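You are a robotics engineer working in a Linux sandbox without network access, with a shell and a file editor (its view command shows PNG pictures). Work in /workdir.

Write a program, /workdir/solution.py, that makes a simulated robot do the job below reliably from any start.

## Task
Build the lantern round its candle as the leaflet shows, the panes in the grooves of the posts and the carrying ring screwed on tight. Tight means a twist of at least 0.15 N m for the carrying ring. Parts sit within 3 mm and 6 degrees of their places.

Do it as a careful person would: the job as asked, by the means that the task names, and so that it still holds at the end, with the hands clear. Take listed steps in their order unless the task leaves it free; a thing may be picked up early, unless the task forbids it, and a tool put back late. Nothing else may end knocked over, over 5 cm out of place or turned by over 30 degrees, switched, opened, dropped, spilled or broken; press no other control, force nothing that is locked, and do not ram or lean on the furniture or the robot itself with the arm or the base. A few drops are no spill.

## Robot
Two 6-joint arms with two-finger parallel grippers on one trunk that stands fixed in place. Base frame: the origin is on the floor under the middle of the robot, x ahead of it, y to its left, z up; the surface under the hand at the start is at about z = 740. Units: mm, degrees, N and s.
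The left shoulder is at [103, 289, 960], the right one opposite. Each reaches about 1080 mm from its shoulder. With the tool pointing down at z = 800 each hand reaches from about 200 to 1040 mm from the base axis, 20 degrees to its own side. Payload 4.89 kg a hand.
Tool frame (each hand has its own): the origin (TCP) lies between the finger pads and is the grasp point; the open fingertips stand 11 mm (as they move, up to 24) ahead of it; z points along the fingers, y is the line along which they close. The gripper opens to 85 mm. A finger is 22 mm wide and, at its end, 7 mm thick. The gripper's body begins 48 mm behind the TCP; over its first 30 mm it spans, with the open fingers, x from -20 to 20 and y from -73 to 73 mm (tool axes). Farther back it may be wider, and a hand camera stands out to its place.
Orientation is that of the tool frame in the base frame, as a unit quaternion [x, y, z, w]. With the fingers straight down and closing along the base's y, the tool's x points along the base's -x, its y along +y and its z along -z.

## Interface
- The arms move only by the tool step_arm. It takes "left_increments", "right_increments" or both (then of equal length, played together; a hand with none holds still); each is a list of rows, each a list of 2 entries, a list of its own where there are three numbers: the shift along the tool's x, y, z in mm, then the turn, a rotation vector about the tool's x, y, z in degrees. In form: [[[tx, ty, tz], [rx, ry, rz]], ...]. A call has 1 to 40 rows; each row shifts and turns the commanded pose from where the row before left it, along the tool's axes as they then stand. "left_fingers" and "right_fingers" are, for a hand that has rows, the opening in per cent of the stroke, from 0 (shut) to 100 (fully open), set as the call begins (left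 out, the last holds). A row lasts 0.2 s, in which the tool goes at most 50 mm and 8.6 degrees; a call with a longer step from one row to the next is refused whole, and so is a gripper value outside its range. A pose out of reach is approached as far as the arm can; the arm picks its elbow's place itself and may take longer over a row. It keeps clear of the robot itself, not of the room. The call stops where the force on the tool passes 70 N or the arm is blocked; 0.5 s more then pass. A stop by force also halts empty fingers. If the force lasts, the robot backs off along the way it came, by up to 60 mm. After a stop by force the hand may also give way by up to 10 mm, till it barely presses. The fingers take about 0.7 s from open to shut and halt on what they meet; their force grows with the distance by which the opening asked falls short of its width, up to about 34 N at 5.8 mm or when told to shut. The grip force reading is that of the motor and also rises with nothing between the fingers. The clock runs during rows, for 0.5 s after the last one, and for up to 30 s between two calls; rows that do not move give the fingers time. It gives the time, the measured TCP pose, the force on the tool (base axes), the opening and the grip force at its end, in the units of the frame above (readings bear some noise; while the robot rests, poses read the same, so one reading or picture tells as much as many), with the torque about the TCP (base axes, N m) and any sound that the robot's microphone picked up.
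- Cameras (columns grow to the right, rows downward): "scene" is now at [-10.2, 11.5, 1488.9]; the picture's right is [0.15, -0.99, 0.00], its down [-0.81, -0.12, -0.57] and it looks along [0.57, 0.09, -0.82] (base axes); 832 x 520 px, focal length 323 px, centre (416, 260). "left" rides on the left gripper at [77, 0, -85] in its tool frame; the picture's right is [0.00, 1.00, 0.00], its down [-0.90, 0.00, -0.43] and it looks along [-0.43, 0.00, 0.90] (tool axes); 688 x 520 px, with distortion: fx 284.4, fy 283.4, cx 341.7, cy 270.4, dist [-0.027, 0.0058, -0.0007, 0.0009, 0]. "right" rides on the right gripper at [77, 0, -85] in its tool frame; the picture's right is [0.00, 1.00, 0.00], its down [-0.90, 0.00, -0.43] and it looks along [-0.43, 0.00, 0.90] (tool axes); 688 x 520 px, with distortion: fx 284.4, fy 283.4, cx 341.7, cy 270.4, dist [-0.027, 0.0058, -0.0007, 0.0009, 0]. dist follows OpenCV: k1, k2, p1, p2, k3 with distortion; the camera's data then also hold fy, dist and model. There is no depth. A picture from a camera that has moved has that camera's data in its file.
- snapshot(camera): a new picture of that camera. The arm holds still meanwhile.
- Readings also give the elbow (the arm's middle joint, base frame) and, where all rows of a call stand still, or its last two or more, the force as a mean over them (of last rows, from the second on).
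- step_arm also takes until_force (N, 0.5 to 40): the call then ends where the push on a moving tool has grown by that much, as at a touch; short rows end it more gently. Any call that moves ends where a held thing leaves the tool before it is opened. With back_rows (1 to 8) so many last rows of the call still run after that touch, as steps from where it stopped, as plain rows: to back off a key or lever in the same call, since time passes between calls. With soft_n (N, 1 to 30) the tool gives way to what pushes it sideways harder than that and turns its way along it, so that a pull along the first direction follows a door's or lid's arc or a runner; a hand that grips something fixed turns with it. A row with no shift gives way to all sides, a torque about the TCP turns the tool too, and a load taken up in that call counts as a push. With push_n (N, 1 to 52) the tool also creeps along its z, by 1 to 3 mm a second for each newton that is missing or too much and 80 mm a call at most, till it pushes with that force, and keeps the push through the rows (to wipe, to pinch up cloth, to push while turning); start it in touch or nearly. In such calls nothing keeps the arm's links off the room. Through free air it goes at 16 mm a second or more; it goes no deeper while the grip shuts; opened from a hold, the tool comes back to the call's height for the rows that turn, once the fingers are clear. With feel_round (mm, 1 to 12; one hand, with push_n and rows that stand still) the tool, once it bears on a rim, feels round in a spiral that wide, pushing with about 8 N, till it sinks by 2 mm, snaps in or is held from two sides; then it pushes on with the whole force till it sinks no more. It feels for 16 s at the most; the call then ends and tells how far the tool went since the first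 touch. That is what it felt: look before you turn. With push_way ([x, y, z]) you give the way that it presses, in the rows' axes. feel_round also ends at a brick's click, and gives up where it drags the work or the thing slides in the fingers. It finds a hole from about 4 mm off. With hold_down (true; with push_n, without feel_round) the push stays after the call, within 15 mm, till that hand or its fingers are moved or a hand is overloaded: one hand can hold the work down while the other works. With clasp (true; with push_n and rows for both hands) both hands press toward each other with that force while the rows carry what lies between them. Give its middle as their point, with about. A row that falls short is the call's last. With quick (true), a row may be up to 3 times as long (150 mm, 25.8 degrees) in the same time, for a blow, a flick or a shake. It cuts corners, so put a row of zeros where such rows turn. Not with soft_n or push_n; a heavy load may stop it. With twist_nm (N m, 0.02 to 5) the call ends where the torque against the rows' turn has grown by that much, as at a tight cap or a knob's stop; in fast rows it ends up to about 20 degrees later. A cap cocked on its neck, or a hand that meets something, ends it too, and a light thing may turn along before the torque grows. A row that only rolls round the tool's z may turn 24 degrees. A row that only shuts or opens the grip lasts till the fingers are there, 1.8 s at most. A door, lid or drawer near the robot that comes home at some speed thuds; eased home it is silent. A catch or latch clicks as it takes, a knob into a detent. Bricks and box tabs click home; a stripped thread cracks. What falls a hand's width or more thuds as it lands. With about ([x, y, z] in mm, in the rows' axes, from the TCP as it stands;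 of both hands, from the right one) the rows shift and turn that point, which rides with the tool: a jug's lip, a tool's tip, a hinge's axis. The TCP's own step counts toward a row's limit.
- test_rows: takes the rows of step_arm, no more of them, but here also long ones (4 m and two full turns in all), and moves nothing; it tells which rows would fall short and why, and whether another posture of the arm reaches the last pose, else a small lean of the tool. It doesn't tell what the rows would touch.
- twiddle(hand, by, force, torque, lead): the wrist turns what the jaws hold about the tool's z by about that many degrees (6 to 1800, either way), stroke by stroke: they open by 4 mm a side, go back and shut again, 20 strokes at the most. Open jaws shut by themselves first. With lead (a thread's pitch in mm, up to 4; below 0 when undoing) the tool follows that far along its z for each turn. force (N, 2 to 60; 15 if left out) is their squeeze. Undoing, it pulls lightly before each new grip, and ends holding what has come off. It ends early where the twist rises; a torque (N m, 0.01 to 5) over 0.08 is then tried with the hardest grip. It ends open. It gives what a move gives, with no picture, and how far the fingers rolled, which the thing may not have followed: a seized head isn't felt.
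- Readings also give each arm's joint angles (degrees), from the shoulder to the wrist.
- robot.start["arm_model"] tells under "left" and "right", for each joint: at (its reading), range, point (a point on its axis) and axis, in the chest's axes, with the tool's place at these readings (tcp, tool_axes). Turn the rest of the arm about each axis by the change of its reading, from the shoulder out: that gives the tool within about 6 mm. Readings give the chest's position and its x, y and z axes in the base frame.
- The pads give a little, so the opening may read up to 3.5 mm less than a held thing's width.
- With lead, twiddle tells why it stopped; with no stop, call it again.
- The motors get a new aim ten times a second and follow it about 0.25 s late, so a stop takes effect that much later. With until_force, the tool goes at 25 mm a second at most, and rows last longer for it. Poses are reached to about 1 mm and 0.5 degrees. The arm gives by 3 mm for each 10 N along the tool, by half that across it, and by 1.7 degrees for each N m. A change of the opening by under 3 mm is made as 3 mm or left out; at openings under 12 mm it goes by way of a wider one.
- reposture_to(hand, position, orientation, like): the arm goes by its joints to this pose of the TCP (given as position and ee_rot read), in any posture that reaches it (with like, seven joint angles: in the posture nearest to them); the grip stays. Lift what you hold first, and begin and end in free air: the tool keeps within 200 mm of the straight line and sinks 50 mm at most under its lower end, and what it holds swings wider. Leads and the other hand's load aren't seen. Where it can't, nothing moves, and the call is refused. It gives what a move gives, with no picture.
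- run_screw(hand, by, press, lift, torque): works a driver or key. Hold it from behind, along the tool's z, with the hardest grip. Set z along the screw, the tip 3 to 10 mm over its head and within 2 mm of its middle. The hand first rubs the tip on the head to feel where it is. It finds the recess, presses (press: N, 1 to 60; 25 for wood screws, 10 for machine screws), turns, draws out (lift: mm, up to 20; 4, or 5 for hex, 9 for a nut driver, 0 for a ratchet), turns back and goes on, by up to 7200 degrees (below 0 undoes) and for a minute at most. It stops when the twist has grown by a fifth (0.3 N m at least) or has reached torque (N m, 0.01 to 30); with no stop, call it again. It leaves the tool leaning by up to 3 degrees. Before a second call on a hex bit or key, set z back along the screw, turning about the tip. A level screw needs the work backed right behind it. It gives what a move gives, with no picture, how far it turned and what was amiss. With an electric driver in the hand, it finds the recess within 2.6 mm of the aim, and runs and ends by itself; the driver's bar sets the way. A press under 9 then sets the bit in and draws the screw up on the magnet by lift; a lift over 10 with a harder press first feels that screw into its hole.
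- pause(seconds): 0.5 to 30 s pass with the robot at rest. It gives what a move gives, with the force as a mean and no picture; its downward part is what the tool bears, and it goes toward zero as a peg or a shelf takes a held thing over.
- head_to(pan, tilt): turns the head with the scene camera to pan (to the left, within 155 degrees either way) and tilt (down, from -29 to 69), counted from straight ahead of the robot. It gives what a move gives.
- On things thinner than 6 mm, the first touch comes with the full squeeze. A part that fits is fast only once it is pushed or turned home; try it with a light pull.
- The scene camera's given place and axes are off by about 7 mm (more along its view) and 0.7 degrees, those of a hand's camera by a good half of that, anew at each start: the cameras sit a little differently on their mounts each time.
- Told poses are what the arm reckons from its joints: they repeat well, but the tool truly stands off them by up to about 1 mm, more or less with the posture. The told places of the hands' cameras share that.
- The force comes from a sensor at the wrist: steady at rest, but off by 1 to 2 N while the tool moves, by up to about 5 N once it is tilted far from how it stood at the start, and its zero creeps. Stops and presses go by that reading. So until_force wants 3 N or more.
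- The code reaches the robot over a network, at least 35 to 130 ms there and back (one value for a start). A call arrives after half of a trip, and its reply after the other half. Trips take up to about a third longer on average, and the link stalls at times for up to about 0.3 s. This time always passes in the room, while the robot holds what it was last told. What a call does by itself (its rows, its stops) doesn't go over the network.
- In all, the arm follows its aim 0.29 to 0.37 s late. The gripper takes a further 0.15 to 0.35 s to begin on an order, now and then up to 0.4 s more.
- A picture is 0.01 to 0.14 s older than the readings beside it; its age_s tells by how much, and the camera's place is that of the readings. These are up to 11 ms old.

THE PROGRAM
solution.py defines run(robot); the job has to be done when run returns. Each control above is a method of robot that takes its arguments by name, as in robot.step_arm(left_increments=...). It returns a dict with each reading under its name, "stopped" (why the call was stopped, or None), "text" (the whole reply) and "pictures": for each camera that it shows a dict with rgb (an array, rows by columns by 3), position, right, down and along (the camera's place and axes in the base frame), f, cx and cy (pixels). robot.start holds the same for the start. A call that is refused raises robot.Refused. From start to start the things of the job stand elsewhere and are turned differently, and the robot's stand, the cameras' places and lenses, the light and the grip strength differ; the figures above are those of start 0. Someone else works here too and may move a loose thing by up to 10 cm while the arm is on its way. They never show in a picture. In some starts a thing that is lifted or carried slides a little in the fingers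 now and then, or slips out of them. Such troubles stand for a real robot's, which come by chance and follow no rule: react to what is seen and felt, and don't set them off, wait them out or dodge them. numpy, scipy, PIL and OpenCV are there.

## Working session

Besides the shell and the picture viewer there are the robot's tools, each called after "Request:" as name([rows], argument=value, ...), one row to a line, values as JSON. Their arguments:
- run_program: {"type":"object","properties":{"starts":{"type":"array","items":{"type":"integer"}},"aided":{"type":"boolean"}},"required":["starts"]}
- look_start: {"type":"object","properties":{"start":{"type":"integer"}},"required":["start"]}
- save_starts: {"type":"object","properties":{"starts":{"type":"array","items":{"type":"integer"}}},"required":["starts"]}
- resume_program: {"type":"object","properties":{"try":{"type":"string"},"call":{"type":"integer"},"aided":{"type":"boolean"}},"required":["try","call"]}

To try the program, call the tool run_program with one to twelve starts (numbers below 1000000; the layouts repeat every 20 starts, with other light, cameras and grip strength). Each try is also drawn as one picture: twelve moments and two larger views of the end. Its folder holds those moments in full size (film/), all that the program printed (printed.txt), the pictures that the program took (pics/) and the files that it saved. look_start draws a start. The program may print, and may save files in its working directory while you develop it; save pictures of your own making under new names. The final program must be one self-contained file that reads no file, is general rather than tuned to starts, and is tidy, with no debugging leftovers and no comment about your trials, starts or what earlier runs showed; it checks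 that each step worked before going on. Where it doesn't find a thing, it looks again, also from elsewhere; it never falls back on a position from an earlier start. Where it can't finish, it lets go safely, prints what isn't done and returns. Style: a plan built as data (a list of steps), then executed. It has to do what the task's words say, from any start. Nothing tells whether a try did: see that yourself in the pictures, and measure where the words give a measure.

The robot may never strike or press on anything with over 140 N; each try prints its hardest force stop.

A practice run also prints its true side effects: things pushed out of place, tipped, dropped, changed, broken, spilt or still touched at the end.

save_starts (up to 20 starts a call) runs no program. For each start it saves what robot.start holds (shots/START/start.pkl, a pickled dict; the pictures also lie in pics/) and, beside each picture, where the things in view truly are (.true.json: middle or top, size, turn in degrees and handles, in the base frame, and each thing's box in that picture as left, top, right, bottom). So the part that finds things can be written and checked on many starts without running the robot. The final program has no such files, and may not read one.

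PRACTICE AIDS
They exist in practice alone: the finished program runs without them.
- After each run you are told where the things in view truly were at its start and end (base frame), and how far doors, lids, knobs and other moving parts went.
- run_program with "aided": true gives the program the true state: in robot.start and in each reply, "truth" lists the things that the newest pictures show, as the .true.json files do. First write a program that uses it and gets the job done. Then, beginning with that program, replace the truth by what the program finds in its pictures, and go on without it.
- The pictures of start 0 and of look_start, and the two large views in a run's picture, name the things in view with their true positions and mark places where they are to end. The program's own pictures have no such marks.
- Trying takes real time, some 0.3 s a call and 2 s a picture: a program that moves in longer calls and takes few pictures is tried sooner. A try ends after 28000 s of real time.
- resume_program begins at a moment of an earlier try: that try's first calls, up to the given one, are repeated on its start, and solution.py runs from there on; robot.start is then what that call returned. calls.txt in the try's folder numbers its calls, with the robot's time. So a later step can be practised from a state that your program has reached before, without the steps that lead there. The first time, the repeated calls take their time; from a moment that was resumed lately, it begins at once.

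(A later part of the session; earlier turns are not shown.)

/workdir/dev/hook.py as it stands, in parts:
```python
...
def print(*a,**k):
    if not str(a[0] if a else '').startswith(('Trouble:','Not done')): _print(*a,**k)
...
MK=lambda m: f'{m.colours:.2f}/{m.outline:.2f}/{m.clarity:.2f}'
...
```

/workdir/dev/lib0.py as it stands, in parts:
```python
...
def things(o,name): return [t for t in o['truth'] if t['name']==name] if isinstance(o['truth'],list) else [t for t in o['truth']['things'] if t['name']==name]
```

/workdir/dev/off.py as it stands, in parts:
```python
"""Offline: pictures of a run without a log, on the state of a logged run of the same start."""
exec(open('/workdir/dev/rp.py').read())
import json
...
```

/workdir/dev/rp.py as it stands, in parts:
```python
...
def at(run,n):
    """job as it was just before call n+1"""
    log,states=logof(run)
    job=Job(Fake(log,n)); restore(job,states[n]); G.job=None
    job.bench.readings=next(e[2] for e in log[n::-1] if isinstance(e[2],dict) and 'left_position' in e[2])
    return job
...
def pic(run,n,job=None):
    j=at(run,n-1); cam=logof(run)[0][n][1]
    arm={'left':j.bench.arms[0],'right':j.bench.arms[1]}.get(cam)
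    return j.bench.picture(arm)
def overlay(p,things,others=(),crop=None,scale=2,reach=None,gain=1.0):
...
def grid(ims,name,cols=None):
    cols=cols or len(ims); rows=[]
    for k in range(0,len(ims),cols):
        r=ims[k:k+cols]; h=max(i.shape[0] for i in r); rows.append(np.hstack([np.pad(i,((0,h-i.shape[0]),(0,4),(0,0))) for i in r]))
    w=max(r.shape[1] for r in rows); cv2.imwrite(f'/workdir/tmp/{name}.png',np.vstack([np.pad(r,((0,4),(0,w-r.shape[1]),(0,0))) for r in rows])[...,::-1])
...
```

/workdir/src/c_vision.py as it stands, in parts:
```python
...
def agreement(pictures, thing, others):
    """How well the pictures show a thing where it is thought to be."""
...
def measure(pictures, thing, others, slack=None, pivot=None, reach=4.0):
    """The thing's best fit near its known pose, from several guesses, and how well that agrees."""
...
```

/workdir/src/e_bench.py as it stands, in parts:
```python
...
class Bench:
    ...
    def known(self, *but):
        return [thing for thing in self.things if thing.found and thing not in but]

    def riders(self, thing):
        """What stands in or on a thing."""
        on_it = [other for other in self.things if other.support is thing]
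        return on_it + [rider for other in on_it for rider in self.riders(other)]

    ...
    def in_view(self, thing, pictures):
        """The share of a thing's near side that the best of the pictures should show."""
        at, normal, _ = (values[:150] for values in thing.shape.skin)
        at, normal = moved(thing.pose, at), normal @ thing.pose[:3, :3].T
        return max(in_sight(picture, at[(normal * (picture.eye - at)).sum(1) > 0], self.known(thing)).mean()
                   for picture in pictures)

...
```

```bash
cd /workdir; cat src/b_models.py; cat dev/rp.py dev/hook.py dev/inject.py tmp/ch.py dev/res.sh dev/ed.py
```

```text
# ---------------------------------------------------------------- the lantern kit

CORNERS = list(itertools.product((-50, 50), repeat=2))
POST_ENDS = (UPRIGHT, shift(z=164) @ DOWN)
PANE_ENDS = (UPRIGHT, shift(z=139) @ DOWN)
HOOD_SIDES = (UPRIGHT, shift(z=11) @ DOWN)

BASE = Shape(
    [block(IRON, centred(132, 132, (2.5, 26))),
     *hoop(BRASS, 26.1, itertools.product((0, 4.3), (26, 33.4)))],
    [centred(132, 132, (0, 26)), *octagon(60, (26, 34))], spun(90),
    [rectangle(9, 9, 26) + (x, y, 0) for x, y in CORNERS])

CANDLE = Shape(
    [lathed(WAX, (25, 1), (25, 67.5), (23.6, 70.2)), lathed(BRASS, (1, 70.2), (3.8, 76), (1, 88))],
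    [*octagon(50, (0, 70)), centred(6, 6, (70, 89))], spun(30))

POST = Shape(
    [block(IRON, centred(16, 16, (12, 152))), block(IRON, centred(8, 8, (0, 164)))],
    [centred(16, 16, (12, 152)), centred(8, 8, (0, 164))], [end @ spin for end in POST_ENDS for spin in spun(90)])

PANE = Shape(
    [block(BRASS, shift(x) @ centred(7.5, 4, (0, 139))) for x in (-41.25, 41.25)]
    + [block(BRASS, centred(75, 4, z)) for z in ((0, 4.3), (134.7, 139))]
    + [block(BRASS, centred(2.8, 3.5, (4.3, 134.7))), block(BRASS, centred(75, 3.5, (68.1, 70.9))),
       block(GLASS, centred(76, 1, (4, 135)))],
    [centred(90, 4, (0, 139))], [end @ spin for end in PANE_ENDS for spin in spun(180)])

ROOF = Shape(
    [block(IRON, centred(132, 132, (0, 15))),
     Solid(IRON, np.vstack([rectangle(118.6, 118.6, 15), rectangle(118.6, 118.6, 17), rectangle(37, 37, 38)])),
     lathed(IRON, (17, 38), (17, 58)), lathed(BRASS, (3, 58), (3, 76))],
    [centred(132, 132, (0, 16)), centred(110, 110, (16, 23)), centred(84, 84, (23, 31)),
     centred(54, 54, (31, 38)), centred(34, 34, (38, 58)), centred(6, 6, (58, 77))], spun(90))

HOOD = Shape(
    [lathed(BRASS, (26, 0), (26, 8), (3.7, 11))],
    octagon(52, (0, 10)), spun(30), [circle(3.7, 11, 12)])

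EYE = shift(z=29) @ turn(x=90)
RING = Shape(
    [lathed(BRASS, (11.7, 0), (11.7, 9.3)), *hoop(BRASS, 15.8, circle(3.5, 0, 12)[:, :2], EYE)],
    [centred(22, 22, (0, 10)), centred(37, 7, (10, 47))], spun(180), pitch=3.0)

POST_HOLDER = Shape([block(WOOD, centred(190, 60, (0, 28)))], [centred(190, 60, (0, 28))], spun(180))
PANE_HOLDER = Shape([block(WOOD, centred(120, 180, (0, 24)))], [centred(120, 180, (0, 24))], spun(180))

SLOTS = {POST: [shift(x, 0, 16) for x in (-72, -24, 24, 72)], PANE: [shift(0, y, 8) for y in (-66, -22, 22, 66)]}

SHEET = shift(-96) @ turn(y=27)
LEAFLET = Shape(
    [block(PAPER, SHEET @ centred(3, 420, (0, 297)))],
    [SHEET @ centred(10, 424, (0, 300)), box((0, 100), (-212, 212), (0, 200))], pitch=6.0)


@dataclass(eq=False)
class Grip:
    """The tool's pose in a part's frame, the part's width there, and how awkward that is."""
    pose: np.ndarray
    width: float
    cost: float


def grips(width, spins, height, leans=(0,), backs=(0,), aside=0, ends=(UPRIGHT,), cost=0):
    """Grips on a spot at that height: the tool leans from the part's axis, stands back from the spot and aside."""
    return [Grip(end @ shift(z=height) @ turn(z=spin) @ DOWN @ turn(y=sign * lean) @ shift(-sign * aside, 0, -back),
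                 width, cost + 2 * lean + 12 * back)
            for end, spin, lean, back in itertools.product(ends, spins, leans, backs)
            for sign in ((1, -1) if lean else (1,))]


def resting(shape, *turns):
    """The shape's poses on a level top when it is turned in these ways."""
    return [shift(z=-moved(pose, shape.points)[:, 2].min()) @ pose for pose in turns]


@dataclass
class Kind:
    """How one sort of part lies, is held and goes home."""
    rests: list     # its poses on a level top, the handiest first
    grips: list
    gape: float     # how much wider than the part the fingers open
    reach: float    # the straight way onto the grip
    depth: float    # the straight way into its place
    mouth: float    # how much of that way it may catch on a rim
    push: float
    play: tuple     # how far it may sit off in the fingers: along and round the tool's x, y and z


ALL_ROUND, FOUR_WAYS, TWO_WAYS = range(0, 360, 15), range(0, 360, 90), (0, 180)
PANE_TOPS = grips(4, TWO_WAYS, 130, ends=PANE_ENDS)
PANE_EDGES = ([end @ shift(x) for end in PANE_ENDS for x in (0, -22, 22)]
              + [shift(z=z) @ turn(y=side) @ shift(z=-94) for side in (-90, 90) for z in (25, 45, 69.5, 94, 114)])
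KINDS = {
    CANDLE: Kind([UPRIGHT, *resting(CANDLE, turn(y=-90))],
                 grips(50, ALL_ROUND, 56) + grips(50, ALL_ROUND, 48, (20, 45, 65, 90), (4, 12)),
                 gape=20, reach=65, depth=7.5, mouth=5, push=5, play=(1.5, 0.8, 4, 0.5, 2, 0.1)),
    POST: Kind(resting(POST, turn(y=-90)),
               grips(16, FOUR_WAYS, 129, ends=POST_ENDS)
               + grips(16, FOUR_WAYS, 135, (20, 45, 65), (0, 8, 14, 18, 20, 22), 5, POST_ENDS)
               + [grip for height in (82, 101, 120, 140)
                  for grip in grips(16, FOUR_WAYS, height, (90,), (0, 8, 14, 17, 19), 0, POST_ENDS)],
               gape=14, reach=75, depth=12, mouth=6, push=5, play=(1.5, 0.8, 4, 0.2, 1.5, 0.03)),
    PANE: Kind(resting(PANE, turn(x=90)),
               PANE_TOPS + grips(4, TWO_WAYS, 130, (0, 25, 50), (0, 9, 17), ends=PANE_EDGES, cost=80),
               gape=10, reach=50, depth=152, mouth=19, push=6, play=(2, 0.8, 3, 0.3, 1.5, 0.2)),
    ROOF: Kind([UPRIGHT], grips(34, ALL_ROUND, 64) + grips(34, ALL_ROUND, 51, (15, 30), (13, 17), -4),
               gape=18, reach=55, depth=12, mouth=6, push=8, play=(1.5, 0.8, 3, 0.5, 2, 3)),
    HOOD: Kind(list(HOOD_SIDES),
               grips(52, ALL_ROUND, 5, backs=(17,), ends=HOOD_SIDES)
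               + grips(52, ALL_ROUND, 5, (15, 30), (17.5, 19), -6, HOOD_SIDES),
               gape=18, reach=40, depth=18, mouth=10, push=5, play=(1.5, 0.8, 2, 1, 2, 0.1)),
    RING: Kind(resting(RING, UPRIGHT, turn(y=-102.6) @ turn(z=90)),
               grips(7, TWO_WAYS, 39)
               + [grip for leans, aside in (((57, 67, 78), 6.3), ((90, 103), 0), ((120, 138), -6.3))
                  for grip in grips(38, (90, 270), 29, leans, (17.5, 18.5, 19.5), aside)],
               gape=16, reach=50, depth=4, mouth=3, push=3, play=(1.5, 0.8, 2, 0.3, 3, 0.2)),
}
"""Offline: rebuild the job at a call of a logged run."""
import os, pickle, glob, sys
os.environ['REPLAY']='1'
src=''.join(open(f).read() for f in sorted(glob.glob('/workdir/src/*.py')))+open('/workdir/dev/hook.py').read()
exec(compile(src,'sol','exec'),globals())
def unpack(o):
    o=dict(o); o['pictures']={c:{**p,'rgb':cv2.imdecode(p['rgb'],cv2.IMREAD_UNCHANGED)} for c,p in (o.get('pictures') or {}).items()}; return o
class Fake:
    class Refused(Exception): pass
    def __init__(s,log,n):
        s.log,s.n=log,n; s.start=unpack(log[0][2])
    def __getattr__(s,name):
        def f(**k):
            s.n+=1; e=s.log[s.n]
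            assert e[0]==name,(s.n,e[0],name)
            if e[2].get('truth'): G.truth=e[2]['truth']
            return unpack(e[2])
        return f
_L={}
def logof(run):
    if run not in _L: _L[run]=pickle.load(open(f'/workdir/runs/{run}/log.pkl','rb'))
    return _L[run]
def at(run,n):
    """job as it was just before call n+1"""
    log,states=logof(run)
    job=Job(Fake(log,n)); restore(job,states[n]); G.job=None
    job.bench.readings=next(e[2] for e in log[n::-1] if isinstance(e[2],dict) and 'left_position' in e[2])
    return job
def snaps(run): return [(i,e[1]) for i,e in enumerate(logof(run)[0]) if e[0]=='snapshot']
def pic(run,n,job=None):
    j=at(run,n-1); cam=logof(run)[0][n][1]
    arm={'left':j.bench.arms[0],'right':j.bench.arms[1]}.get(cam)
    return j.bench.picture(arm)
def overlay(p,things,others=(),crop=None,scale=2,reach=None,gain=1.0):
    im=np.clip(p.rgb*gain,0,255).astype(np.uint8)
    if crop is None:
        px=np.vstack([p.project(moved(t.pose,t.shape.points)) for t in things]); lo=np.maximum(px.min(0)-15,0).astype(int); hi=np.minimum(px.max(0)+15,im.shape[1::-1]).astype(int); crop=(*lo,*hi)
    x0,y0,x1,y1=crop; im=cv2.resize(im[y0:y1,x0:x1],None,fx=scale,fy=scale,interpolation=cv2.INTER_CUBIC)
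    for t in things:
        e=visible_edges(p,t,others)
        for q,o in zip(p.project(e[0]),e[3]):
            cv2.circle(im,tuple((((q-(x0,y0))+0.5)*scale-0.5).round().astype(int).tolist()),1,(255,0,0) if o else (0,255,255),-1)
    return im
def grid(ims,name,cols=None):
    cols=cols or len(ims); rows=[]
    for k in range(0,len(ims),cols):
        r=ims[k:k+cols]; h=max(i.shape[0] for i in r); rows.append(np.hstack([np.pad(i,((0,h-i.shape[0]),(0,4),(0,0))) for i in r]))
    w=max(r.shape[1] for r in rows); cv2.imwrite(f'/workdir/tmp/{name}.png',np.vstack([np.pad(r,((0,4),(0,w-r.shape[1]),(0,0))) for r in rows])[...,::-1])
def why(arm,pose,opening=None):
    b=arm.bench
    body=arm.body(pose[None],opening,arm.carried())[0]
    names=['table','wall','left','right']+['w1','w2']*b.wary+[t.name for t in b.known(arm.load) for _ in t.shape.boxes]+['other%d'%i for i in range(16)]
    obs=b.obstacles(arm)
    g=separations(body,obs)
    i,j=np.unravel_index(g.argmin(),g.shape)
    return f'easy {arm.posture(pose)[0]} roll {arm.posture(pose)[1]:.0f} gap {g.min():.1f} box {i} {names[j]}'


# ======== development hooks ========
import pickle, time, traceback, functools, os
np.set_printoptions(suppress=True, precision=1, linewidth=220)
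TN={'battery candle':CANDLE,'corner post':POST,'framed pane':PANE,'lantern roof':ROOF,'vent hood':HOOD,'carrying ring':RING,'pane holder':PANE_HOLDER,'post holder':POST_HOLDER,'leaflet':LEAFLET,'lantern base':BASE}
class G: n=0; t=0; truth=[]; job=None; log=[]; states={}; depth=0
_print=print
def print(*a,**k):
    if not str(a[0] if a else '').startswith(('Trouble:','Not done')): _print(*a,**k)
def P(*a):
    line=f'[{G.n:3d} {G.t:5.0f}] '+' '.join(map(str,a))
    if os.environ.get('REPLAY') or str(a[0])[:2] in ('!!','en','BA','RE','##') or getattr(G,'loud',0): print(line[:170],flush=True)
    if not os.environ.get('REPLAY'): open('dev.txt','a').write(line+'\n')
def six(p): return np.r_[p[:3,3],rotation_vector(p)]
def tr(thing):
    T=[t for t in G.truth if TN[t['name']] is thing.shape]
    if not T: return ''
    t=min(T,key=lambda t:length(thing.middle-t['centre'])); return f" true {t['centre']} tilt {t['tilt']} d={thing.middle-t['centre']}"
class Rec:
    def __init__(s,r): s._r=r; s.start=r.start; s.Refused=r.Refused; G.log.append(('start',None,pack(r.start)))
    def __getattr__(s,name):
        def f(**k):
            G.n+=1
            try: o=getattr(s._r,name)(**k)
            except s.Refused as e: G.log.append((name,None,str(e))); P('REFUSED',e); raise
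            if o.get('truth'): G.truth=o['truth']
            G.t=o.get('time_s',G.t); G.log.append((name,k.get('camera'),pack(o),k))
            if o.get('stopped') and 'as much as was asked' not in o['stopped']: P('STOP',o['stopped'][:110])
            if o.get('sound') or o.get('sounds'): P('SOUND',o.get('sound') or o.get('sounds'))
            return o
        return f
def pack(o):
    o=dict(o); o['pictures']={c:{**p,'rgb':cv2.imencode('.png',np.asarray(p['rgb']))[1]} for c,p in (o.get('pictures') or {}).items()}; return o
def wrap(cls,name,before=None,after=None):
    f=getattr(cls,name)
    @functools.wraps(f)
    def g(*a,**k):
        if before:
            m=before(*a,**k)
            if m: P(m)
        try: r=f(*a,**k)
        except Trouble as e:
            if not getattr(e,'shown',0): e.shown=1; P(f'!! {name}: {type(e).__name__} {e}')
            raise
        if after:
            m=after(r,*a,**k)
            if m: P(m)
        return r
    setattr(cls,name,g)
_agree=agreement
def agreement(pictures,thing,others):
    G.agree=_agree(pictures,thing,others); return G.agree
G.agree=Marks(); G.marks=[]
_measure=measure
def measure(pictures,thing,others,*a,**k):
    r=_measure(pictures,thing,others,*a,**k); G.agree=r[1]; G.marks.append(r[1]); return r
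MK=lambda m: f'{m.colours:.2f}/{m.outline:.2f}/{m.clarity:.2f}'
AG=lambda: MK(G.agree)
def state(job):
    b=job.bench; ix=lambda t: None if t is None else b.things.index(t)
    return dict(table=b.table,head=vars(b.head).copy(),things=[(t.pose,t.found,ix(t.support),t.slack) for t in b.things],arms=[dict(aim=a.aim,cam=vars(a.camera).copy(),load=ix(a.load),hold=a.hold,w=a.held_width) for a in b.arms],placed={PLAN.index(s):ix(t) for s,t in job.placed.items()},wary=b.wary,carry=(c:=job.hands.carry) and (b.arms.index(c.arm),ix(c.part),vars(c.grip).copy(),c.goal))
def restore(job,s):
    b=job.bench; th=lambda i: None if i is None else b.things[i]
    b.table=s['table']; vars(b.head).update(s['head'])
    for t,(p,f,u,k) in zip(b.things,s['things']): t.pose,t.found,t.support,t.slack=p,f,th(u),k
    for a,d in zip(b.arms,s['arms']): a.aim=d['aim']; vars(a.camera).update(d['cam']); a.load=th(d['load']); a.hold=d['hold']; a.held_width=d['w']
    c=s.get('carry'); job.hands.carry=c and Carry(b.arms[c[0]],th(c[1]),Grip(**c[2]),c[3]); b.wary=s.get('wary',False)
    job.placed={PLAN[k]:th(i) for k,i in s['placed'].items()}
def _b_call(b,control,**k):
    if G.job: G.states[G.n]=state(G.job)
wrap(Bench,'call',_b_call)
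_init=Job.__init__
def _ji(s,robot): _init(s,robot); G.job=s
Job.__init__=_ji
wrap(Bench,'locate',before=lambda b,t,pics: setattr(G,'was',t.middle),after=lambda r,b,t,pics,*a,**k: f'locate {t.name} {r} {len(pics)}p {t.middle} z.z={t.pose[2,2]:.2f}{tr(t)}' if (G.n>8 and length(G.was-t.middle)>5 or not r) else None)
_cand=Bench.candidates
def _c2(b,t,pics,rests,tumbled=False):
    r=list(_cand(b,t,pics,rests,tumbled))
    if G.n>8: P(f' cand {t.name} {len(pics)}p tumbled={tumbled}',' | '.join(f'{MK(m)} {x.middle.round()} {x.pose[2,2]:.2f}' for x,m in sorted(r,key=lambda e:-e[1].merit)[:2]))
    return r
Bench.candidates=_c2
wrap(Bench,'hunt',before=lambda b,t,*a: f'hunt {t.name} from {t.middle}',after=lambda r,b,t,*a: f'## hunted {t.name} {AG()} {t.middle} z.z={t.pose[2,2]:.2f} in {t.support and t.support.name}{tr(t)}')
wrap(Bench,'confirm',after=lambda r,b,t,pics,*a,**k: f'confirm {t.name} NO {AG()} {t.middle}{tr(t)}' if not r else f'confirm {t.name} weak {AG()}' if G.agree.worst<.62 else None)
wrap(Bench,'calibrate',after=lambda r,b,a: f'cal {a.name} {np.round(six(a.camera.pose),2)} base {six(r[0])}')
wrap(Bench,'survey',after=lambda r,b: f'survey head {six(b.head.pose)} table {corners(b.table).min(0)} {corners(b.table).max(0)} leaflet {six(b.things[0].pose)}')
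wrap(Job,'do',before=lambda j,s: f'== {s.title}')
wrap(Hands,'sight',after=lambda r,j,t,pics: f'sight {MK(G.marks[-1])} {t.middle} tilt {angle(t.pose[:3,2],UP):.1f}{tr(t)}')
wrap(Hands,'grasp',before=lambda j,c: f'take {c.arm.name} {c.part.name} cost {c.grip.cost:.0f} tool tilt {angle((c.part.pose@c.grip.pose)[:3,2],-UP):.0f}',after=lambda r,j,c: f'held {c.arm.opening} F {c.arm.reading("grip_force")} {six(c.arm.hold@c.grip.pose)}')
_fit=fit
def fit(pictures,things,freedoms,*a,**k):
    _fit(pictures,things,freedoms,*a,**k); G.fitted=things[-1].pose; G.pics=pictures
def _rel(arm,pose,g):
    t=arm.load; d=inverse(arm.pose)@pose; return np.r_[(moved(d,t.foot[None])-moved(g,t.foot[None]))[0],rotation_vector(d@inverse(g))]
wrap(Hands,'measure_load',after=lambda r,j,arm,pics,g,*x: f'in hand seen {_rel(arm,G.fitted,g)} used {_rel(arm,arm.load.pose,g)[:3]} ag {MK(_agree(G.pics,replace(arm.load,pose=G.fitted),j.bench.known(arm.load)))}{tr(arm.load)}')
def _mb(j,arm,seat): G.base=j.bench.base.pose
wrap(Job,'look_at_lantern',_mb,lambda r,j,arm,seat: f'BASE MOVED {six(j.bench.base.pose)}' if j.bench.base.pose is not G.base else None)
wrap(Arm,'feel',after=lambda r,a,goal,force,*x,**k: f'feel {"touch" if r else "free"} z {a.pose[2,3]:.1f} left {length(goal[:3,3]-a.pose[:3,3]):.1f} F {a.reading("wrist_force")}' if r or a.load else None)
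wrap(Hands,'lower',after=lambda r,h,c,p,d,pr: None if r else f'miss {p}')
wrap(Hands,'sound',before=lambda h,c: setattr(G,'z',c.part.pose[2,3]),after=lambda r,h,c: f'sounded {c.part.pose[2,3]-G.z:.1f} tips {bottom(c.arm.pose@hand_boxes(c.grip.width))-h.bench.level-c.part.pose[2,3]+G.z:.1f}')
wrap(Hands,'slide',before=lambda h,t: f'## slide {t.name} {t.middle}',after=lambda r,h,t: f'## slid to {t.middle}')
wrap(Job,'straighten',before=lambda j,a: '## straighten')
wrap(Hands,'lay',before=lambda h,t,*a: f'lay {t.name}')
wrap(Hands,'hand_over',before=lambda h,t,*a: f'## hand over {t.name}')
wrap(Job,'check',after=lambda r,j,s,t,pics: f'check {r} {MK(G.marks[-2])} free {MK(G.marks[-1])}{tr(t)}')
wrap(Arm,'follow',after=lambda r,a,path,*x,**k: f'twist {a.reading("moment")[2]:.2f} roll {a.posture(a.pose)[1]:.0f} z {a.pose[2,3]:.1f} o {a.opening}' if k.get('rest')==2 or 'twist_nm' in k else None)
for _c,_n in ((Arm,'travel'),(Arm,'park'),(Arm,'line'),(Job,'set_in'),(Job,'screw'),(Job,'fetch'),(Job,'watch'),(Job,'find_lost')): wrap(_c,_n)
_run=run
def run(robot):
    t0=time.time()
    try: (globals().get('dev_run') or _run)(Rec(robot))
    except Exception: traceback.print_exc(file=__import__('sys').stdout)
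    finally:
        if not os.environ.get('REPLAY'): pickle.dump((G.log,G.states),open('log.pkl','wb'))
        P('end; placed',G.job and len(G.job.placed),'real',round(time.time()-t0),'cpu',round(time.process_time()))
def resumed(robot,run,n):
    import glob
    log,states=pickle.load(open(f'/workdir/runs/{run}/log.pkl','rb'))
    last=next(e[2] for e in log[n::-1] if isinstance(e[2],dict) and 'left_position' in e[2])
    robot.start={**log[0][2],**last}
    G.log[:]=log[:n+1]; G.states.update({k:v for k,v in states.items() if k<=n}); G.n=n
    job=Job(robot); restore(job,states[n]); return job
def execute(job):
    for step in PLAN:
        if step not in job.placed and not job.persist(job.do,step): break
    job.stand_down()
# forced drops for practising the recovery
_set_in=Job.set_in
def _inj(job,step,carry):
    rng=G.__dict__.get('rng') or np.random.default_rng(int(abs(job.bench.base.pose[:2,3].sum())*1000)); G.rng=rng
    done=G.__dict__.get('injected') or {}; G.injected=done
    if done.get(step,0)<1 and rng.random()<CHANCE.get(carry.part.name,0):
        done[step]=1; arm=carry.arm
        path=arm.route(job.hover(carry)@inverse(arm.hold)); f=max(0,rng.uniform(-0.3,FAR.get(carry.part.name,1)))
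        if f: arm.follow(path[:max(1,int(f*len(path)))])
        P(f'## DROP {carry.part.name} at {f:.2f} {carry.part.middle}')
        arm.play(np.array([arm.aim]*6),carry.grip.width+14)
        lost,arm.load=arm.load,None; lost.found=False
        raise Trouble('dropped')
    done[step]=1
    return _set_in(job,step,carry)
Job.set_in=_inj
CHANCE={'post':.6,'pane':.8}; FAR={'pane':.15}
del PLAN[8:]
#!/bin/bash
# build a program that goes on from any of RUN:CALL ..., chosen by the robot's time
cd /workdir; cat > tmp/res.py <<F
def dev_run(robot):
    def off(e):
        run,n=e.split(':'); return min(abs(float(l.split()[1])-robot.start['time_s']) for l in open(f'/workdir/runs/{run}/calls.txt') if l.split()[0]==n)
    run,n=min('$*'.split(),key=off).split(':'); P('## resume',run,n)
    execute(resumed(robot,run,int(n)))
F
dev/build.sh tmp/res.py
A,B,C,D,E_,F=['/workdir/src/'+n for n in ('a_geometry.py','b_models.py','c_vision.py','d_motion.py','e_bench.py','f_job.py')]
H='/workdir/dev/hook.py'
def sub(path, old, new):
    s=open(path).read(); assert s.count(old)==1,(path,old[:60],s.count(old)); open(path,'w').write(s.replace(old,new))
def between(path, a, b, new):
    s=open(path).read(); i=s.index(a); j=s.index(b,i) if b else len(s); open(path,'w').write(s[:i]+new+s[j:])
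```

```bash
cd /workdir; ls runs | tail -30; for s in 145; do cut -c1-200 runs/054_start$s/dev.txt | sed -n 1,140p; done
```

```text
048_start122
048_start123
049_start124
049_start125
049_start126
049_start127
049_start128
049_start129
049_start130
049_start131
049_start132
049_start133
049_start134
049_start135
050_start130
050_start133
050_start134
051_start134
052_start130
053_start133
054_start136
054_start137
054_start138
054_start139
054_start140
054_start141
054_start142
054_start143
054_start144
054_start145
[ 18    41] cal left [ 1.5  1.5  2.3 -0.1  0.  -0.3] base [488.8  -0.1 740.3  -0.    0.1  -0.1]
[ 33    75] cal right [-2.5  4.7  0.8 -0.1  0.2  0.2] base [489.7  -1.1 741.9   0.    0.   -0.2]
[ 33    75]  cand roof 2p tumbled=False 0.99/0.64/0.51 [ 473. -290.  779.] 1.00 | 0.98/0.64/0.51 [ 473. -290.  779.] 1.00
[ 33    75] locate roof True 2p [ 473.2 -290.4  779.1] z.z=1.00 true [474.0, -289.0, 778.0] tilt 0 d=[-0.8 -1.4  1.1]
[ 33    75] locate carrying ring True 2p [ 324.  -329.1  749.3] z.z=-0.22 true [326.0, -330.0, 748.0] tilt 102 d=[-2.   0.9  1.3]
[ 33    75] survey head [-18.4 -14.1   3.4  -1.    1.   -0.3] table [ 269.1 -691.2  716.1] [973.4 661.1 741.1] leaflet [ 743.2 -228.8  742.     0.4    1.6  -16. ]
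[ 33    75] == set the candle in the ring of the base
[ 35    99] take right candle cost 0 tool tilt 0
[ 37   102] sight 0.93/0.99/0.76 [ 418.1 -136.9  785.6] tilt 0.0 true [418.0, -136.0, 784.0] tilt 0 d=[ 0.1 -0.9  1.6]
[ 37   102]  cand roof 1p tumbled=False 1.00/0.60/0.45 [ 473. -290.  779.] 1.00 | 1.00/0.60/0.45 [ 473. -290.  779.] 1.00
[ 37   102] locate vent hood True 1p [ 408.2 -438.4  746.6] z.z=1.00 true [409.0, -438.0, 745.0] tilt 0 d=[-0.8 -0.4  1.6]
[ 39   113] sight 0.94/0.97/0.77 [ 417.9 -136.6  785.7] tilt 0.0 true [418.0, -136.0, 784.0] tilt 0 d=[-0.1 -0.6  1.7]
[ 42   122] held 50.0 F 35.6 [ 0.7  0.  -0.9 -0.  -0.  -0. ]
[ 46   128] in hand seen [ 0.1 -0.2  0.2 -0.1  0.  -0. ] used [ 0.  -0.   0.2] ag 0.88/0.94/0.69 true [490.0, 0.0, 857.0] tilt 0 d=[-0.6  0.   1. ]
[ 48   133] feel free z 836.6 left 1.4 F [ 0.3 -0.3 -0.3]
[ 51   138] feel free z 825.3 left 0.5 F [ 0.2 -0.2 -0.1]
[ 52   139] feel touch z 823.0 left 34.6 F [ 0.6 -0.1  0.6]
[ 56   143] check True 0.86/0.96/0.79 free 0.86/0.96/0.79 true [490.0, -1.0, 811.0] tilt 0 d=[-0.7  0.4  0.6]
[ 56   143] == stand the far right post in its socket
[ 58   152] take left post cost 0 tool tilt 0
[ 60   155] sight 0.86/0.97/0.62 [305.3  82.7 839.1] tilt 0.1 true [306.0, 83.0, 838.0] tilt 0 d=[-0.7 -0.3  1.1]
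[ 62   158] sight 0.89/0.96/0.66 [305.5  83.1 839.2] tilt 0.1 true [306.0, 83.0, 838.0] tilt 0 d=[-0.5  0.1  1.2]
[ 65   167] held 16.0 F 36.0 [ 0.3  0.   0.1  0.  -0.2  0. ]
[ 67   174] ## DROP post at 0.79 [ 521.  -117.   914.3]
[ 68   176] !! do: Trouble dropped
[ 69   177] == stand the far right post in its socket
[ 69   177] hunt post from [ 521.  -117.   914.3]
[ 76   194]  cand post 3p tumbled=False 0.93/0.96/0.86 [ 580. -193.  749.] 0.00 | 0.73/0.61/0.52 [ 583. -225.  749.] 0.00
[ 80   202] ## hunted post 0.79/1.00/0.82 [ 579.5 -193.1  749.1] z.z=-0.00 in None true [580.0, -192.0, 748.0] tilt 90 d=[-0.5 -1.1  1.1]
[ 82   216] take right post cost 330 tool tilt 45
[ 84   220] sight 0.97/0.78/0.61 [ 579.3 -192.1  749.1] tilt 90.0 true [580.0, -192.0, 748.0] tilt 90 d=[-0.7 -0.1  1.1]
[ 84   220]  cand carrying ring 1p tumbled=False 0.96/0.61/0.49 [ 325. -329.  749.] -0.22 | 0.68/0.43/0.27 [ 326. -328.  749.] -0.22
[ 86   232] sight 0.96/0.80/0.57 [ 579.  -192.   749.1] tilt 90.0 true [580.0, -192.0, 748.0] tilt 90 d=[-1.   0.   1.1]
[ 90   242] feel touch z 764.0 left 9.0 F [-0.2 -0.1  2.8]
[ 91   243] sounded -1.3 tips 1.4
[ 92   245] held 16.0 F 35.7 [-0.8 -0.  -0.2 -0.  -0.2  0. ]
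[ 96   252] in hand seen [-1.4 -2.2 -1.4  0.8 -0.1 -0. ] used [-1.4 -1.4 -1.4] ag 0.90/0.95/0.91 true [540.0, -81.0, 889.0] tilt 179 d=[-1.1  0.   1.7]
[ 98   258] feel free z 917.6 left 0.6 F [-1.8 -0.6 -0.9]
[100   261] feel free z 904.2 left 0.8 F [-1.1 -0.4 -0.8]
[101   263] feel touch z 899.1 left 35.1 F [-1.4 -0.5 -0.1]
[105   267] check True 0.90/0.92/0.86 free 0.91/0.89/0.83 true [540.0, -51.0, 836.0] tilt 180 d=[-0.8  0.3  1.1]
[105   267] == stand the near right post in its socket
[107   277] take left post cost 0 tool tilt 1
[109   280] sight 0.82/0.88/0.47 [306.7 131.1 839.2] tilt 0.3 true [308.0, 131.0, 838.0] tilt 0 d=[-1.3  0.1  1.2]
[109   280] locate pane holder True 1p [633.5 232.8 753.1] z.z=1.00 true [618.0, 229.0, 752.0] tilt 0 d=[15.5  3.8  1.1]
[111   284] sight 0.83/0.90/0.53 [306.8 131.3 839.2] tilt 0.1 true [308.0, 131.0, 838.0] tilt 0 d=[-1.2  0.3  1.2]
[116   295] held 16.0 F 35.6 [ 0.1  0.   0.   0.  -0.2  0. ]
[117   298] ## DROP post at 0.00 [306.1 131.1 913.9]
[118   300] !! do: Trouble dropped
[119   301] == stand the near right post in its socket
[119   301] hunt post from [306.1 131.1 913.9]
[126   319]  cand post 3p tumbled=False 0.96/0.15/0.08 [195.  43. 749.] -0.00 | 0.93/0.16/0.08 [203. 135. 749.] 0.00
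[130   334] confirm pane weak 0.61/0.54/0.43
[130   334] confirm pane weak 0.59/0.62/0.46
[130   334] ## hunted post 0.72/0.82/0.67 [306.1 130.3 839.2] z.z=1.00 in post holder true [307.0, 131.0, 838.0] tilt 0 d=[-0.9 -0.7  1.2]
[132   359] take left post cost 0 tool tilt 0
[134   362] sight 0.82/0.96/0.53 [306.6 130.7 839.2] tilt 0.2 true [307.0, 131.0, 838.0] tilt 0 d=[-0.4 -0.3  1.2]
[136   366] sight 0.84/0.95/0.59 [306.5 130.6 839.2] tilt 0.2 true [307.0, 131.0, 838.0] tilt 0 d=[-0.5 -0.4  1.2]
[139   374] held 16.0 F 35.4 [-0.2  0.   0.1  0.   0.   0. ]
[143   382] in hand seen [ 2.1  0.8 -1.6 -0.3  0.1  0. ] used [ 1.2  0.4 -1.6] ag 0.94/0.83/0.69 true [439.0, -80.0, 888.0] tilt 0 d=[-0.8 -0.1  2.4]
[145   388] feel free z 902.6 left 0.4 F [-0.1  0.1  0.1]
[148   392] feel free z 889.3 left 0.5 F [ 0.5  0.  -0.5]
[149   394] feel touch z 884.3 left 35.5 F [0.9 0.1 0.7]
[153   398] check True 0.93/0.61/0.39 free 0.93/0.62/0.47 true [440.0, -50.0, 836.0] tilt 0 d=[-0.8 -0.4  1.2]
[153   398] == stand the far left post in its socket
[153   398] take left post cost 0 tool tilt 0
[155   407] sight 0.83/0.94/0.51 [307.8 178.6 839.2] tilt 0.1 true [309.0, 179.0, 838.0] tilt 0 d=[-1.2 -0.4  1.2]
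[157   410] sight 0.85/0.94/0.55 [308.2 179.3 839.2] tilt 0.1 true [309.0, 179.0, 838.0] tilt 0 d=[-0.8  0.3  1.2]
[160   419] held 16.0 F 35.4 [-0.2  0.   0.   0.   0.1  0. ]
[164   426] in hand seen [ 0.6  0.8 -1.4 -0.2  0.1 -0. ] used [ 0.1  0.2 -1.4] ag 0.93/0.92/0.86 true [540.0, 80.0, 888.0] tilt 1 d=[ 0.  -0.4  2.2]
[166   432] feel free z 902.2 left 0.7 F [-0.1  0.4 -0.1]
[169   436] feel free z 889.0 left 0.7 F [-0.1  0.6 -0.6]
[170   438] feel touch z 884.2 left 35.4 F [ 0.  -0.2  0.7]
[174   442] check True 0.96/0.82/0.70 free 0.96/0.84/0.73 true [540.0, 50.0, 836.0] tilt 0 d=[-0.5 -0.7  1.1]
[174   442] == stand the near left post in its socket
[174   442] take left post cost 0 tool tilt 0
[176   446] sight 0.95/0.95/0.64 [309.3 226.1 839.2] tilt 0.3 true [310.0, 227.0, 838.0] tilt 0 d=[-0.7 -0.9  1.2]
[178   449] sight 0.88/0.94/0.67 [309.1 226.3 839.2] tilt 0.3 true [310.0, 227.0, 838.0] tilt 0 d=[-0.9 -0.7  1.2]
[181   458] held 16.0 F 36.1 [ 0.3  0.  -0.6  0.  -0.  -0. ]
[183   463] ## DROP post at 0.87 [422.6  97.6 891.7]
[184   466] !! do: Trouble dropped
[185   468] == stand the near left post in its socket
[185   468] hunt post from [422.6  97.6 891.7]
[192   483]  cand post 3p tumbled=False 0.83/0.51/0.38 [366.  81. 749.] 0.00 | 0.82/0.51/0.36 [347.  75. 749.] -0.00
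[192   483]  cand post 3p tumbled=False 0.73/0.55/0.41 [354.  83. 775.] 0.00
[192   483]  cand post 3p tumbled=True 0.94/0.96/0.81 [357.  83. 770.] 0.31 | 0.78/0.65/0.51 [335.  78. 778.] 0.31
[196   521] ## hunted post 0.84/0.92/0.72 [357.2  83.4 770.4] z.z=0.31 in None true [358.0, 84.0, 770.0] tilt 72 d=[-0.8 -0.6  0.4]
[196   521] ## hand over post
[196   521] take left post cost 276 tool tilt 19
[198   529] sight 0.96/0.98/0.82 [358.2  83.9 770.6] tilt 70.1 true [358.0, 84.0, 770.0] tilt 72 d=[ 0.2 -0.1  0.6]
[200   536] sight 0.97/0.95/0.77 [358.1  83.7 770.3] tilt 70.9 true [358.0, 84.0, 770.0] tilt 72 d=[ 0.1 -0.3  0.3]
[203   545] feel touch z 767.7 left 8.1 F [-0.6  1.   1.2]
[204   546] sounded -0.2 tips 0.6
[205   548] held 15.6 F 35.9 [ 0.9 -0.  -2.6 -0.  -0.3 -0. ]
[208   554] in hand seen [-0.2  0.9 -0.5 -0.1 -1.1  0. ] used [-0.5  0.3  0.1] ag 0.99/0.81/0.60 true [484.0, 32.0, 1134.0] tilt 24 d=[0.  0.3 1.5]
[208   554] take right post cost 0 tool tilt 23
[210   560] sight 1.00/0.76/0.38 [ 483.1   31.9 1135.5] tilt 25.3 true [484.0, 33.0, 1134.0] tilt 24 d=[-0.9 -1.1  1.5]
[212   564] sight 1.00/0.74/0.34 [ 484.6   32.4 1133.9] tilt 25.4 true [484.0, 32.0, 1134.0] tilt 24 d=[ 0.6  0.4 -0.1]
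[216   577] held 17.2 F 36.5 [-0.3  0.   0.  -0.  -0.1  0. ]
[223   600] in hand seen [ 2.9 -0.2 -3.  -0.1  0.5 -0. ] used [ 2.1 -0.2 -3. ] ag 0.96/0.78/0.65 true [437.0, 79.0, 890.0] tilt 1 d=[-0.6  0.   2.6]
[225   607] feel free z 900.8 left 1.2 F [ 0.1 -0.5  0.8]
[229   612] feel free z 887.6 left 1.0 F [ 0.3 -0.1  0.7]
[230   614] feel touch z 883.0 left 35.8 F [ 0.6 -0.4  0.5]
[234   618] check True 0.98/0.61/0.40 free 0.98/0.65/0.49 true [440.0, 50.0, 836.0] tilt 0 d=[-0.5 -0.4  1.2]
[234   618] == slide the right pane down its grooves
[236   632] take left pane cost 0 tool tilt 3
[238   635] locate pane holder True 1p [617.1 228.7 753.2] z.z=1.00 true [618.0, 229.0, 752.0] tilt 0 d=[-0.9 -0.3  1.2]
[238   635] locate pane False 1p [618.7 163.8 818.6] z.z=1.00 true [633.0, 168.0, 818.0] tilt 3 d=[-14.3  -4.2   0.6]
[238   635] !! sight: Trouble the pane is not where it was seen
[238   635] == slide the right pane down its grooves
[238   635] hunt pane from [618.7 163.8 818.6]
[245   646]  cand pane 3p tumbled=False 
[249   684] confirm pane weak 0.57/0.62/0.41
[249   684] ## hunted pane 0.88/0.91/0.73 [610.8 253.1 818.6] z.z=1.00 in pane holder true [612.0, 253.0, 818.0] tilt 3 d=[-1.2  0.1  0.6]
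[251   697] take left pane cost 0 tool tilt 2
[253   703] sight 0.84/0.48/0.25 [615.8 203.2 818.7] tilt 2.4 true [624.0, 205.0, 818.0] tilt 3 d=[-8.2 -1.8  0.7]
[255   707] sight 0.80/0.60/0.38 [616.1 203.3 818.7] tilt 2.7 true [624.0, 205.0, 818.0] tilt 3 d=[-7.9 -1.7  0.7]
[259   716] held 4.0 F 32.2 [ 0.3  0.   0.7  0.  -0.1  0. ]
[264   727] in hand seen [ 6.6  0.3 -0.8 -0.  -0.1  0.1] used [ 6.2  0.2 -0.8] ag 0.91/0.96/0.75 true [496.0, -80.0, 1029.0] tilt 0 d=[-1.3 -1.   1.5]
[266   733] feel free z 1057.4 left 0.4 F [-0.3  0.2 -0.5]
[271   742] feel free z 1031.3 left 1.2 F [-0.6  0.2 -1.1]
[272   748] feel touch z 897.6 left 34.5 F [-0.7 -0.2  0.7]
[276   751] check True 0.83/0.93/0.69 free 0.83/0.98/0.74 true [491.0, -50.0, 836.0] tilt 0 d=[-1.8 -0.6  0.7]
[276   751] == slide the far pane down its grooves
[276   751] ## hand over pane
[276   751] lay pane
[276   751] ## slide pane [609.3 253.1 818.6]
[276   751] !! slide: Stuck the pane cannot be taken as it lies
[277   754] == slide the far pane down its grooves
[277   754] ## hand over pane
[277   754] lay pane
[277   754] ## slide pane [609.3 253.1 818.6]
[277   754] !! slide: Stuck the pane cannot be taken as it lies
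[277   754] == slide the far pane down its grooves
[277   754] ## hand over pane
[277   754] lay pane
[277   754] ## slide pane [609.3 253.1 818.6]
[277   754] !! slide: Stuck the pane cannot be taken as it lies
[279   763] end; placed 6 real 1561 cpu 345
```

```bash
cd /workdir; cat > tmp/t1.py <<'E'
exec(open('/workdir/dev/rp.py').read())
run='054_start145'
j=at(run,108); b=j.bench; p=pic(run,109)
h=b.things[2]
print(b.in_view(h,[p]), MK(agreement([p],h,b.known(h))))
pose,m=measure([p],h,b.known(h)); print(MK(m), pose[:3,3]-h.pose[:3,3])
ims=[overlay(p,[h],b.known(h),scale=3),overlay(p,[replace(h,pose=pose)],b.known(h),scale=3)]
for r in b.riders(h):
    print(MK(agreement([p],r,b.known(r))))
grid(ims,'t1')
E
python3 tmp/t1.py; cut -c1-200 runs/054_start140/dev.txt | sed -n 1,50p
```

```text
0.7361111111111112 0.89/1.00/0.84
0.92/0.89/0.69 [15.3  4.3  0. ]
0.88/0.95/0.83
0.85/0.91/0.73
0.83/0.85/0.61
0.99/0.51/0.43
[ 18    43] cal left [ -4.6  -0.5 -10.7   0.5  -0.    0.2] base [489.8 100.9 740.4   0.   -0.    0.1]
[ 21    54] locate base True 1p [484.7 101.2 758.3] z.z=1.00 true [490.0, 100.0, 757.0] tilt 0 d=[-5.3  1.2  1.3]
[ 33    77] cal right [-0.5  2.8 -1.1 -0.3 -0.3  0.1] base [489.   98.9 741.   -0.1   0.   -0. ]
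[ 33    77]  cand post holder 2p tumbled=False 0.90/0.95/0.75 [425. 408. 831.] 1.00 | 0.89/0.95/0.76 [425. 408. 831.] 1.00
[ 33    77] locate post holder True 2p [425.5 408.3 754.7] z.z=1.00 true [426.0, 408.0, 754.0] tilt 0 d=[-0.5  0.3  0.7]
[ 33    77]  cand pane holder 2p tumbled=False 0.74/0.43/0.29 [621. 365. 814.] 1.00 | 0.66/0.39/0.27 [636. 350. 814.] 1.00
[ 33    77] locate pane holder True 2p [624.  353.7 752.7] z.z=1.00 true [621.0, 364.0, 752.0] tilt 0 d=[  3.  -10.3   0.7]
[ 33    77] locate roof True 2p [ 396.3 -237.5  778.7] z.z=1.00 true [396.0, -238.0, 778.0] tilt 0 d=[0.3 0.5 0.7]
[ 33    77] locate candle True 2p [309.7  84.2 785.2] z.z=1.00 true [310.0, 84.0, 784.0] tilt 0 d=[-0.3  0.2  1.2]
[ 33    77] locate vent hood True 2p [ 540.9 -180.8  746.2] z.z=1.00 true [541.0, -181.0, 745.0] tilt 0 d=[-0.1  0.2  1.2]
[ 33    77] locate carrying ring True 2p [521.5 -19.7 748.9] z.z=-0.22 true [522.0, -19.0, 748.0] tilt 102 d=[-0.5 -0.7  0.9]
[ 33    77] locate leaflet True 1p [ 740.9 -151.3  875.7] z.z=1.00 true [760.0, -153.0, 873.0] tilt 0 d=[-19.1   1.7   2.7]
[ 33    77] survey head [ 2.1  1.4 -9.3  0.3 -1.2  0.2] table [ 268.8 -580.   715.7] [975.1 775.6 740.7] leaflet [ 764.4 -150.6  742.4    1.1    2.2   -4. ]
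[ 33    77] == set the candle in the ring of the base
[ 34   102] take left candle cost 0 tool tilt 0
[ 36   105] sight 0.93/0.99/0.84 [309.5  84.4 785.2] tilt 0.0 true [310.0, 84.0, 784.0] tilt 0 d=[-0.5  0.4  1.2]
[ 38   111] sight 0.93/0.98/0.81 [309.4  84.3 785.2] tilt 0.0 true [310.0, 84.0, 784.0] tilt 0 d=[-0.6  0.3  1.2]
[ 42   121] held 49.3 F 43.0 [-0.4  0.  -0.9  0.  -0.1  0. ]
[ 46   127] in hand seen [-0.1  0.6  0.2 -0.2 -0.1  0. ] used [-0.   0.1  0.2] ag 0.94/0.95/0.81 true [490.0, 101.0, 857.0] tilt 0 d=[-0.3 -0.5  0.6]
[ 48   132] feel free z 836.6 left 1.0 F [-0.1 -0.7 -0.9]
[ 50   136] feel free z 823.8 left 0.9 F [-0.4 -0.2 -0.4]
[ 51   137] feel touch z 822.5 left 34.5 F [ 0.2 -0.2 -0.1]
[ 55   141] check True 0.92/1.00/0.86 free 0.92/1.00/0.86 true [491.0, 101.0, 811.0] tilt 0 d=[-1.6 -1.1  0.2]
[ 55   141] == stand the far right post in its socket
[ 55   141] take left post cost 0 tool tilt 0
[ 57   145] sight 0.92/0.93/0.64 [452.1 341.1 838.7] tilt 0.1 true [453.0, 341.0, 838.0] tilt 0 d=[-0.9  0.1  0.7]
[ 59   148] sight 0.90/0.94/0.73 [452.1 341.1 838.7] tilt 0.1 true [453.0, 341.0, 838.0] tilt 0 d=[-0.9  0.1  0.7]
[ 63   158] held 15.8 F 44.0 [ 0.4  0.  -0.2  0.  -0.3  0. ]
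[ 64   161] ## DROP post at 0.00 [451.6 341.  914. ]
[ 65   163] !! do: Trouble dropped
[ 67   168] == stand the far right post in its socket
[ 67   168] hunt post from [451.6 341.  914. ]
[ 74   184]  cand post 3p tumbled=False 0.88/0.56/0.48 [ 541. -618.  749.] 0.00 | 0.94/0.39/0.38 [ 577. -597.  749.] -0.00
[ 78   196] ## hunted post 0.92/0.89/0.72 [456.2 331.8 838.1] z.z=0.99 in post holder true [457.0, 332.0, 839.0] tilt 8 d=[-0.8 -0.2 -0.9]
[ 80   218] take left post cost 0 tool tilt 8
[ 82   221] sight 0.96/0.93/0.67 [456.7 331.8 838. ] tilt 7.9 true [457.0, 332.0, 839.0] tilt 8 d=[-0.3 -0.2 -1. ]
[ 84   224] sight 0.97/0.95/0.68 [456.8 331.8 838. ] tilt 7.8 true [457.0, 332.0, 839.0] tilt 8 d=[-0.2 -0.2 -1. ]
[ 87   233] held 15.8 F 43.5 [-0.7  0.   0.1 -0.  -0.3 -0. ]
[ 92   243] in hand seen [ 2.4  0.2 -2.2  0.1  0.5 -0. ] used [ 1.5  0.1 -2.2] ag 0.95/0.96/0.91 true [538.0, 20.0, 890.0] tilt 1 d=[-0.3  0.   1.2]
[ 94   249] feel free z 901.6 left 0.1 F [-0.3 -0.8 -1. ]
[ 97   253] feel free z 887.1 left 0.7 F [ 0.1 -0.7 -0.8]
[ 98   255] feel touch z 883.2 left 35.6 F [ 0.3 -0.9  0.2]
[102   258] check True 0.95/0.83/0.68 free 0.95/0.82/0.67 true [540.0, 49.0, 836.0] tilt 0 d=[-0.5  0.9  0.7]
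[102   258] == stand the near right post in its socket
[104   267] take left post cost 0 tool tilt 0
[106   270] sight 0.87/0.92/0.54 [434.4 385.4 838.7] tilt 0.2 true [435.0, 385.0, 838.0] tilt 0 d=[-0.6  0.4  0.7]
[108   273] sight 0.84/0.93/0.61 [434.3 385.2 838.7] tilt 0.3 true [435.0, 385.0, 838.0] tilt 0 d=[-0.7  0.2  0.7]
[111   282] held 15.8 F 43.9 [ 0.2  0.  -0.4  0.  -0.1  0. ]
[115   290] in hand seen [ 0.3  0.6 -1.5  0.2  0.2  0. ] used [ 0.   0.1 -1.5] ag 0.97/0.80/0.67 true [440.0, 20.0, 888.0] tilt 1 d=[-1.  -0.3  1.4]
[117   296] feel free z 901.1 left 0.8 F [ 0.5  0.2 -1.4]
```

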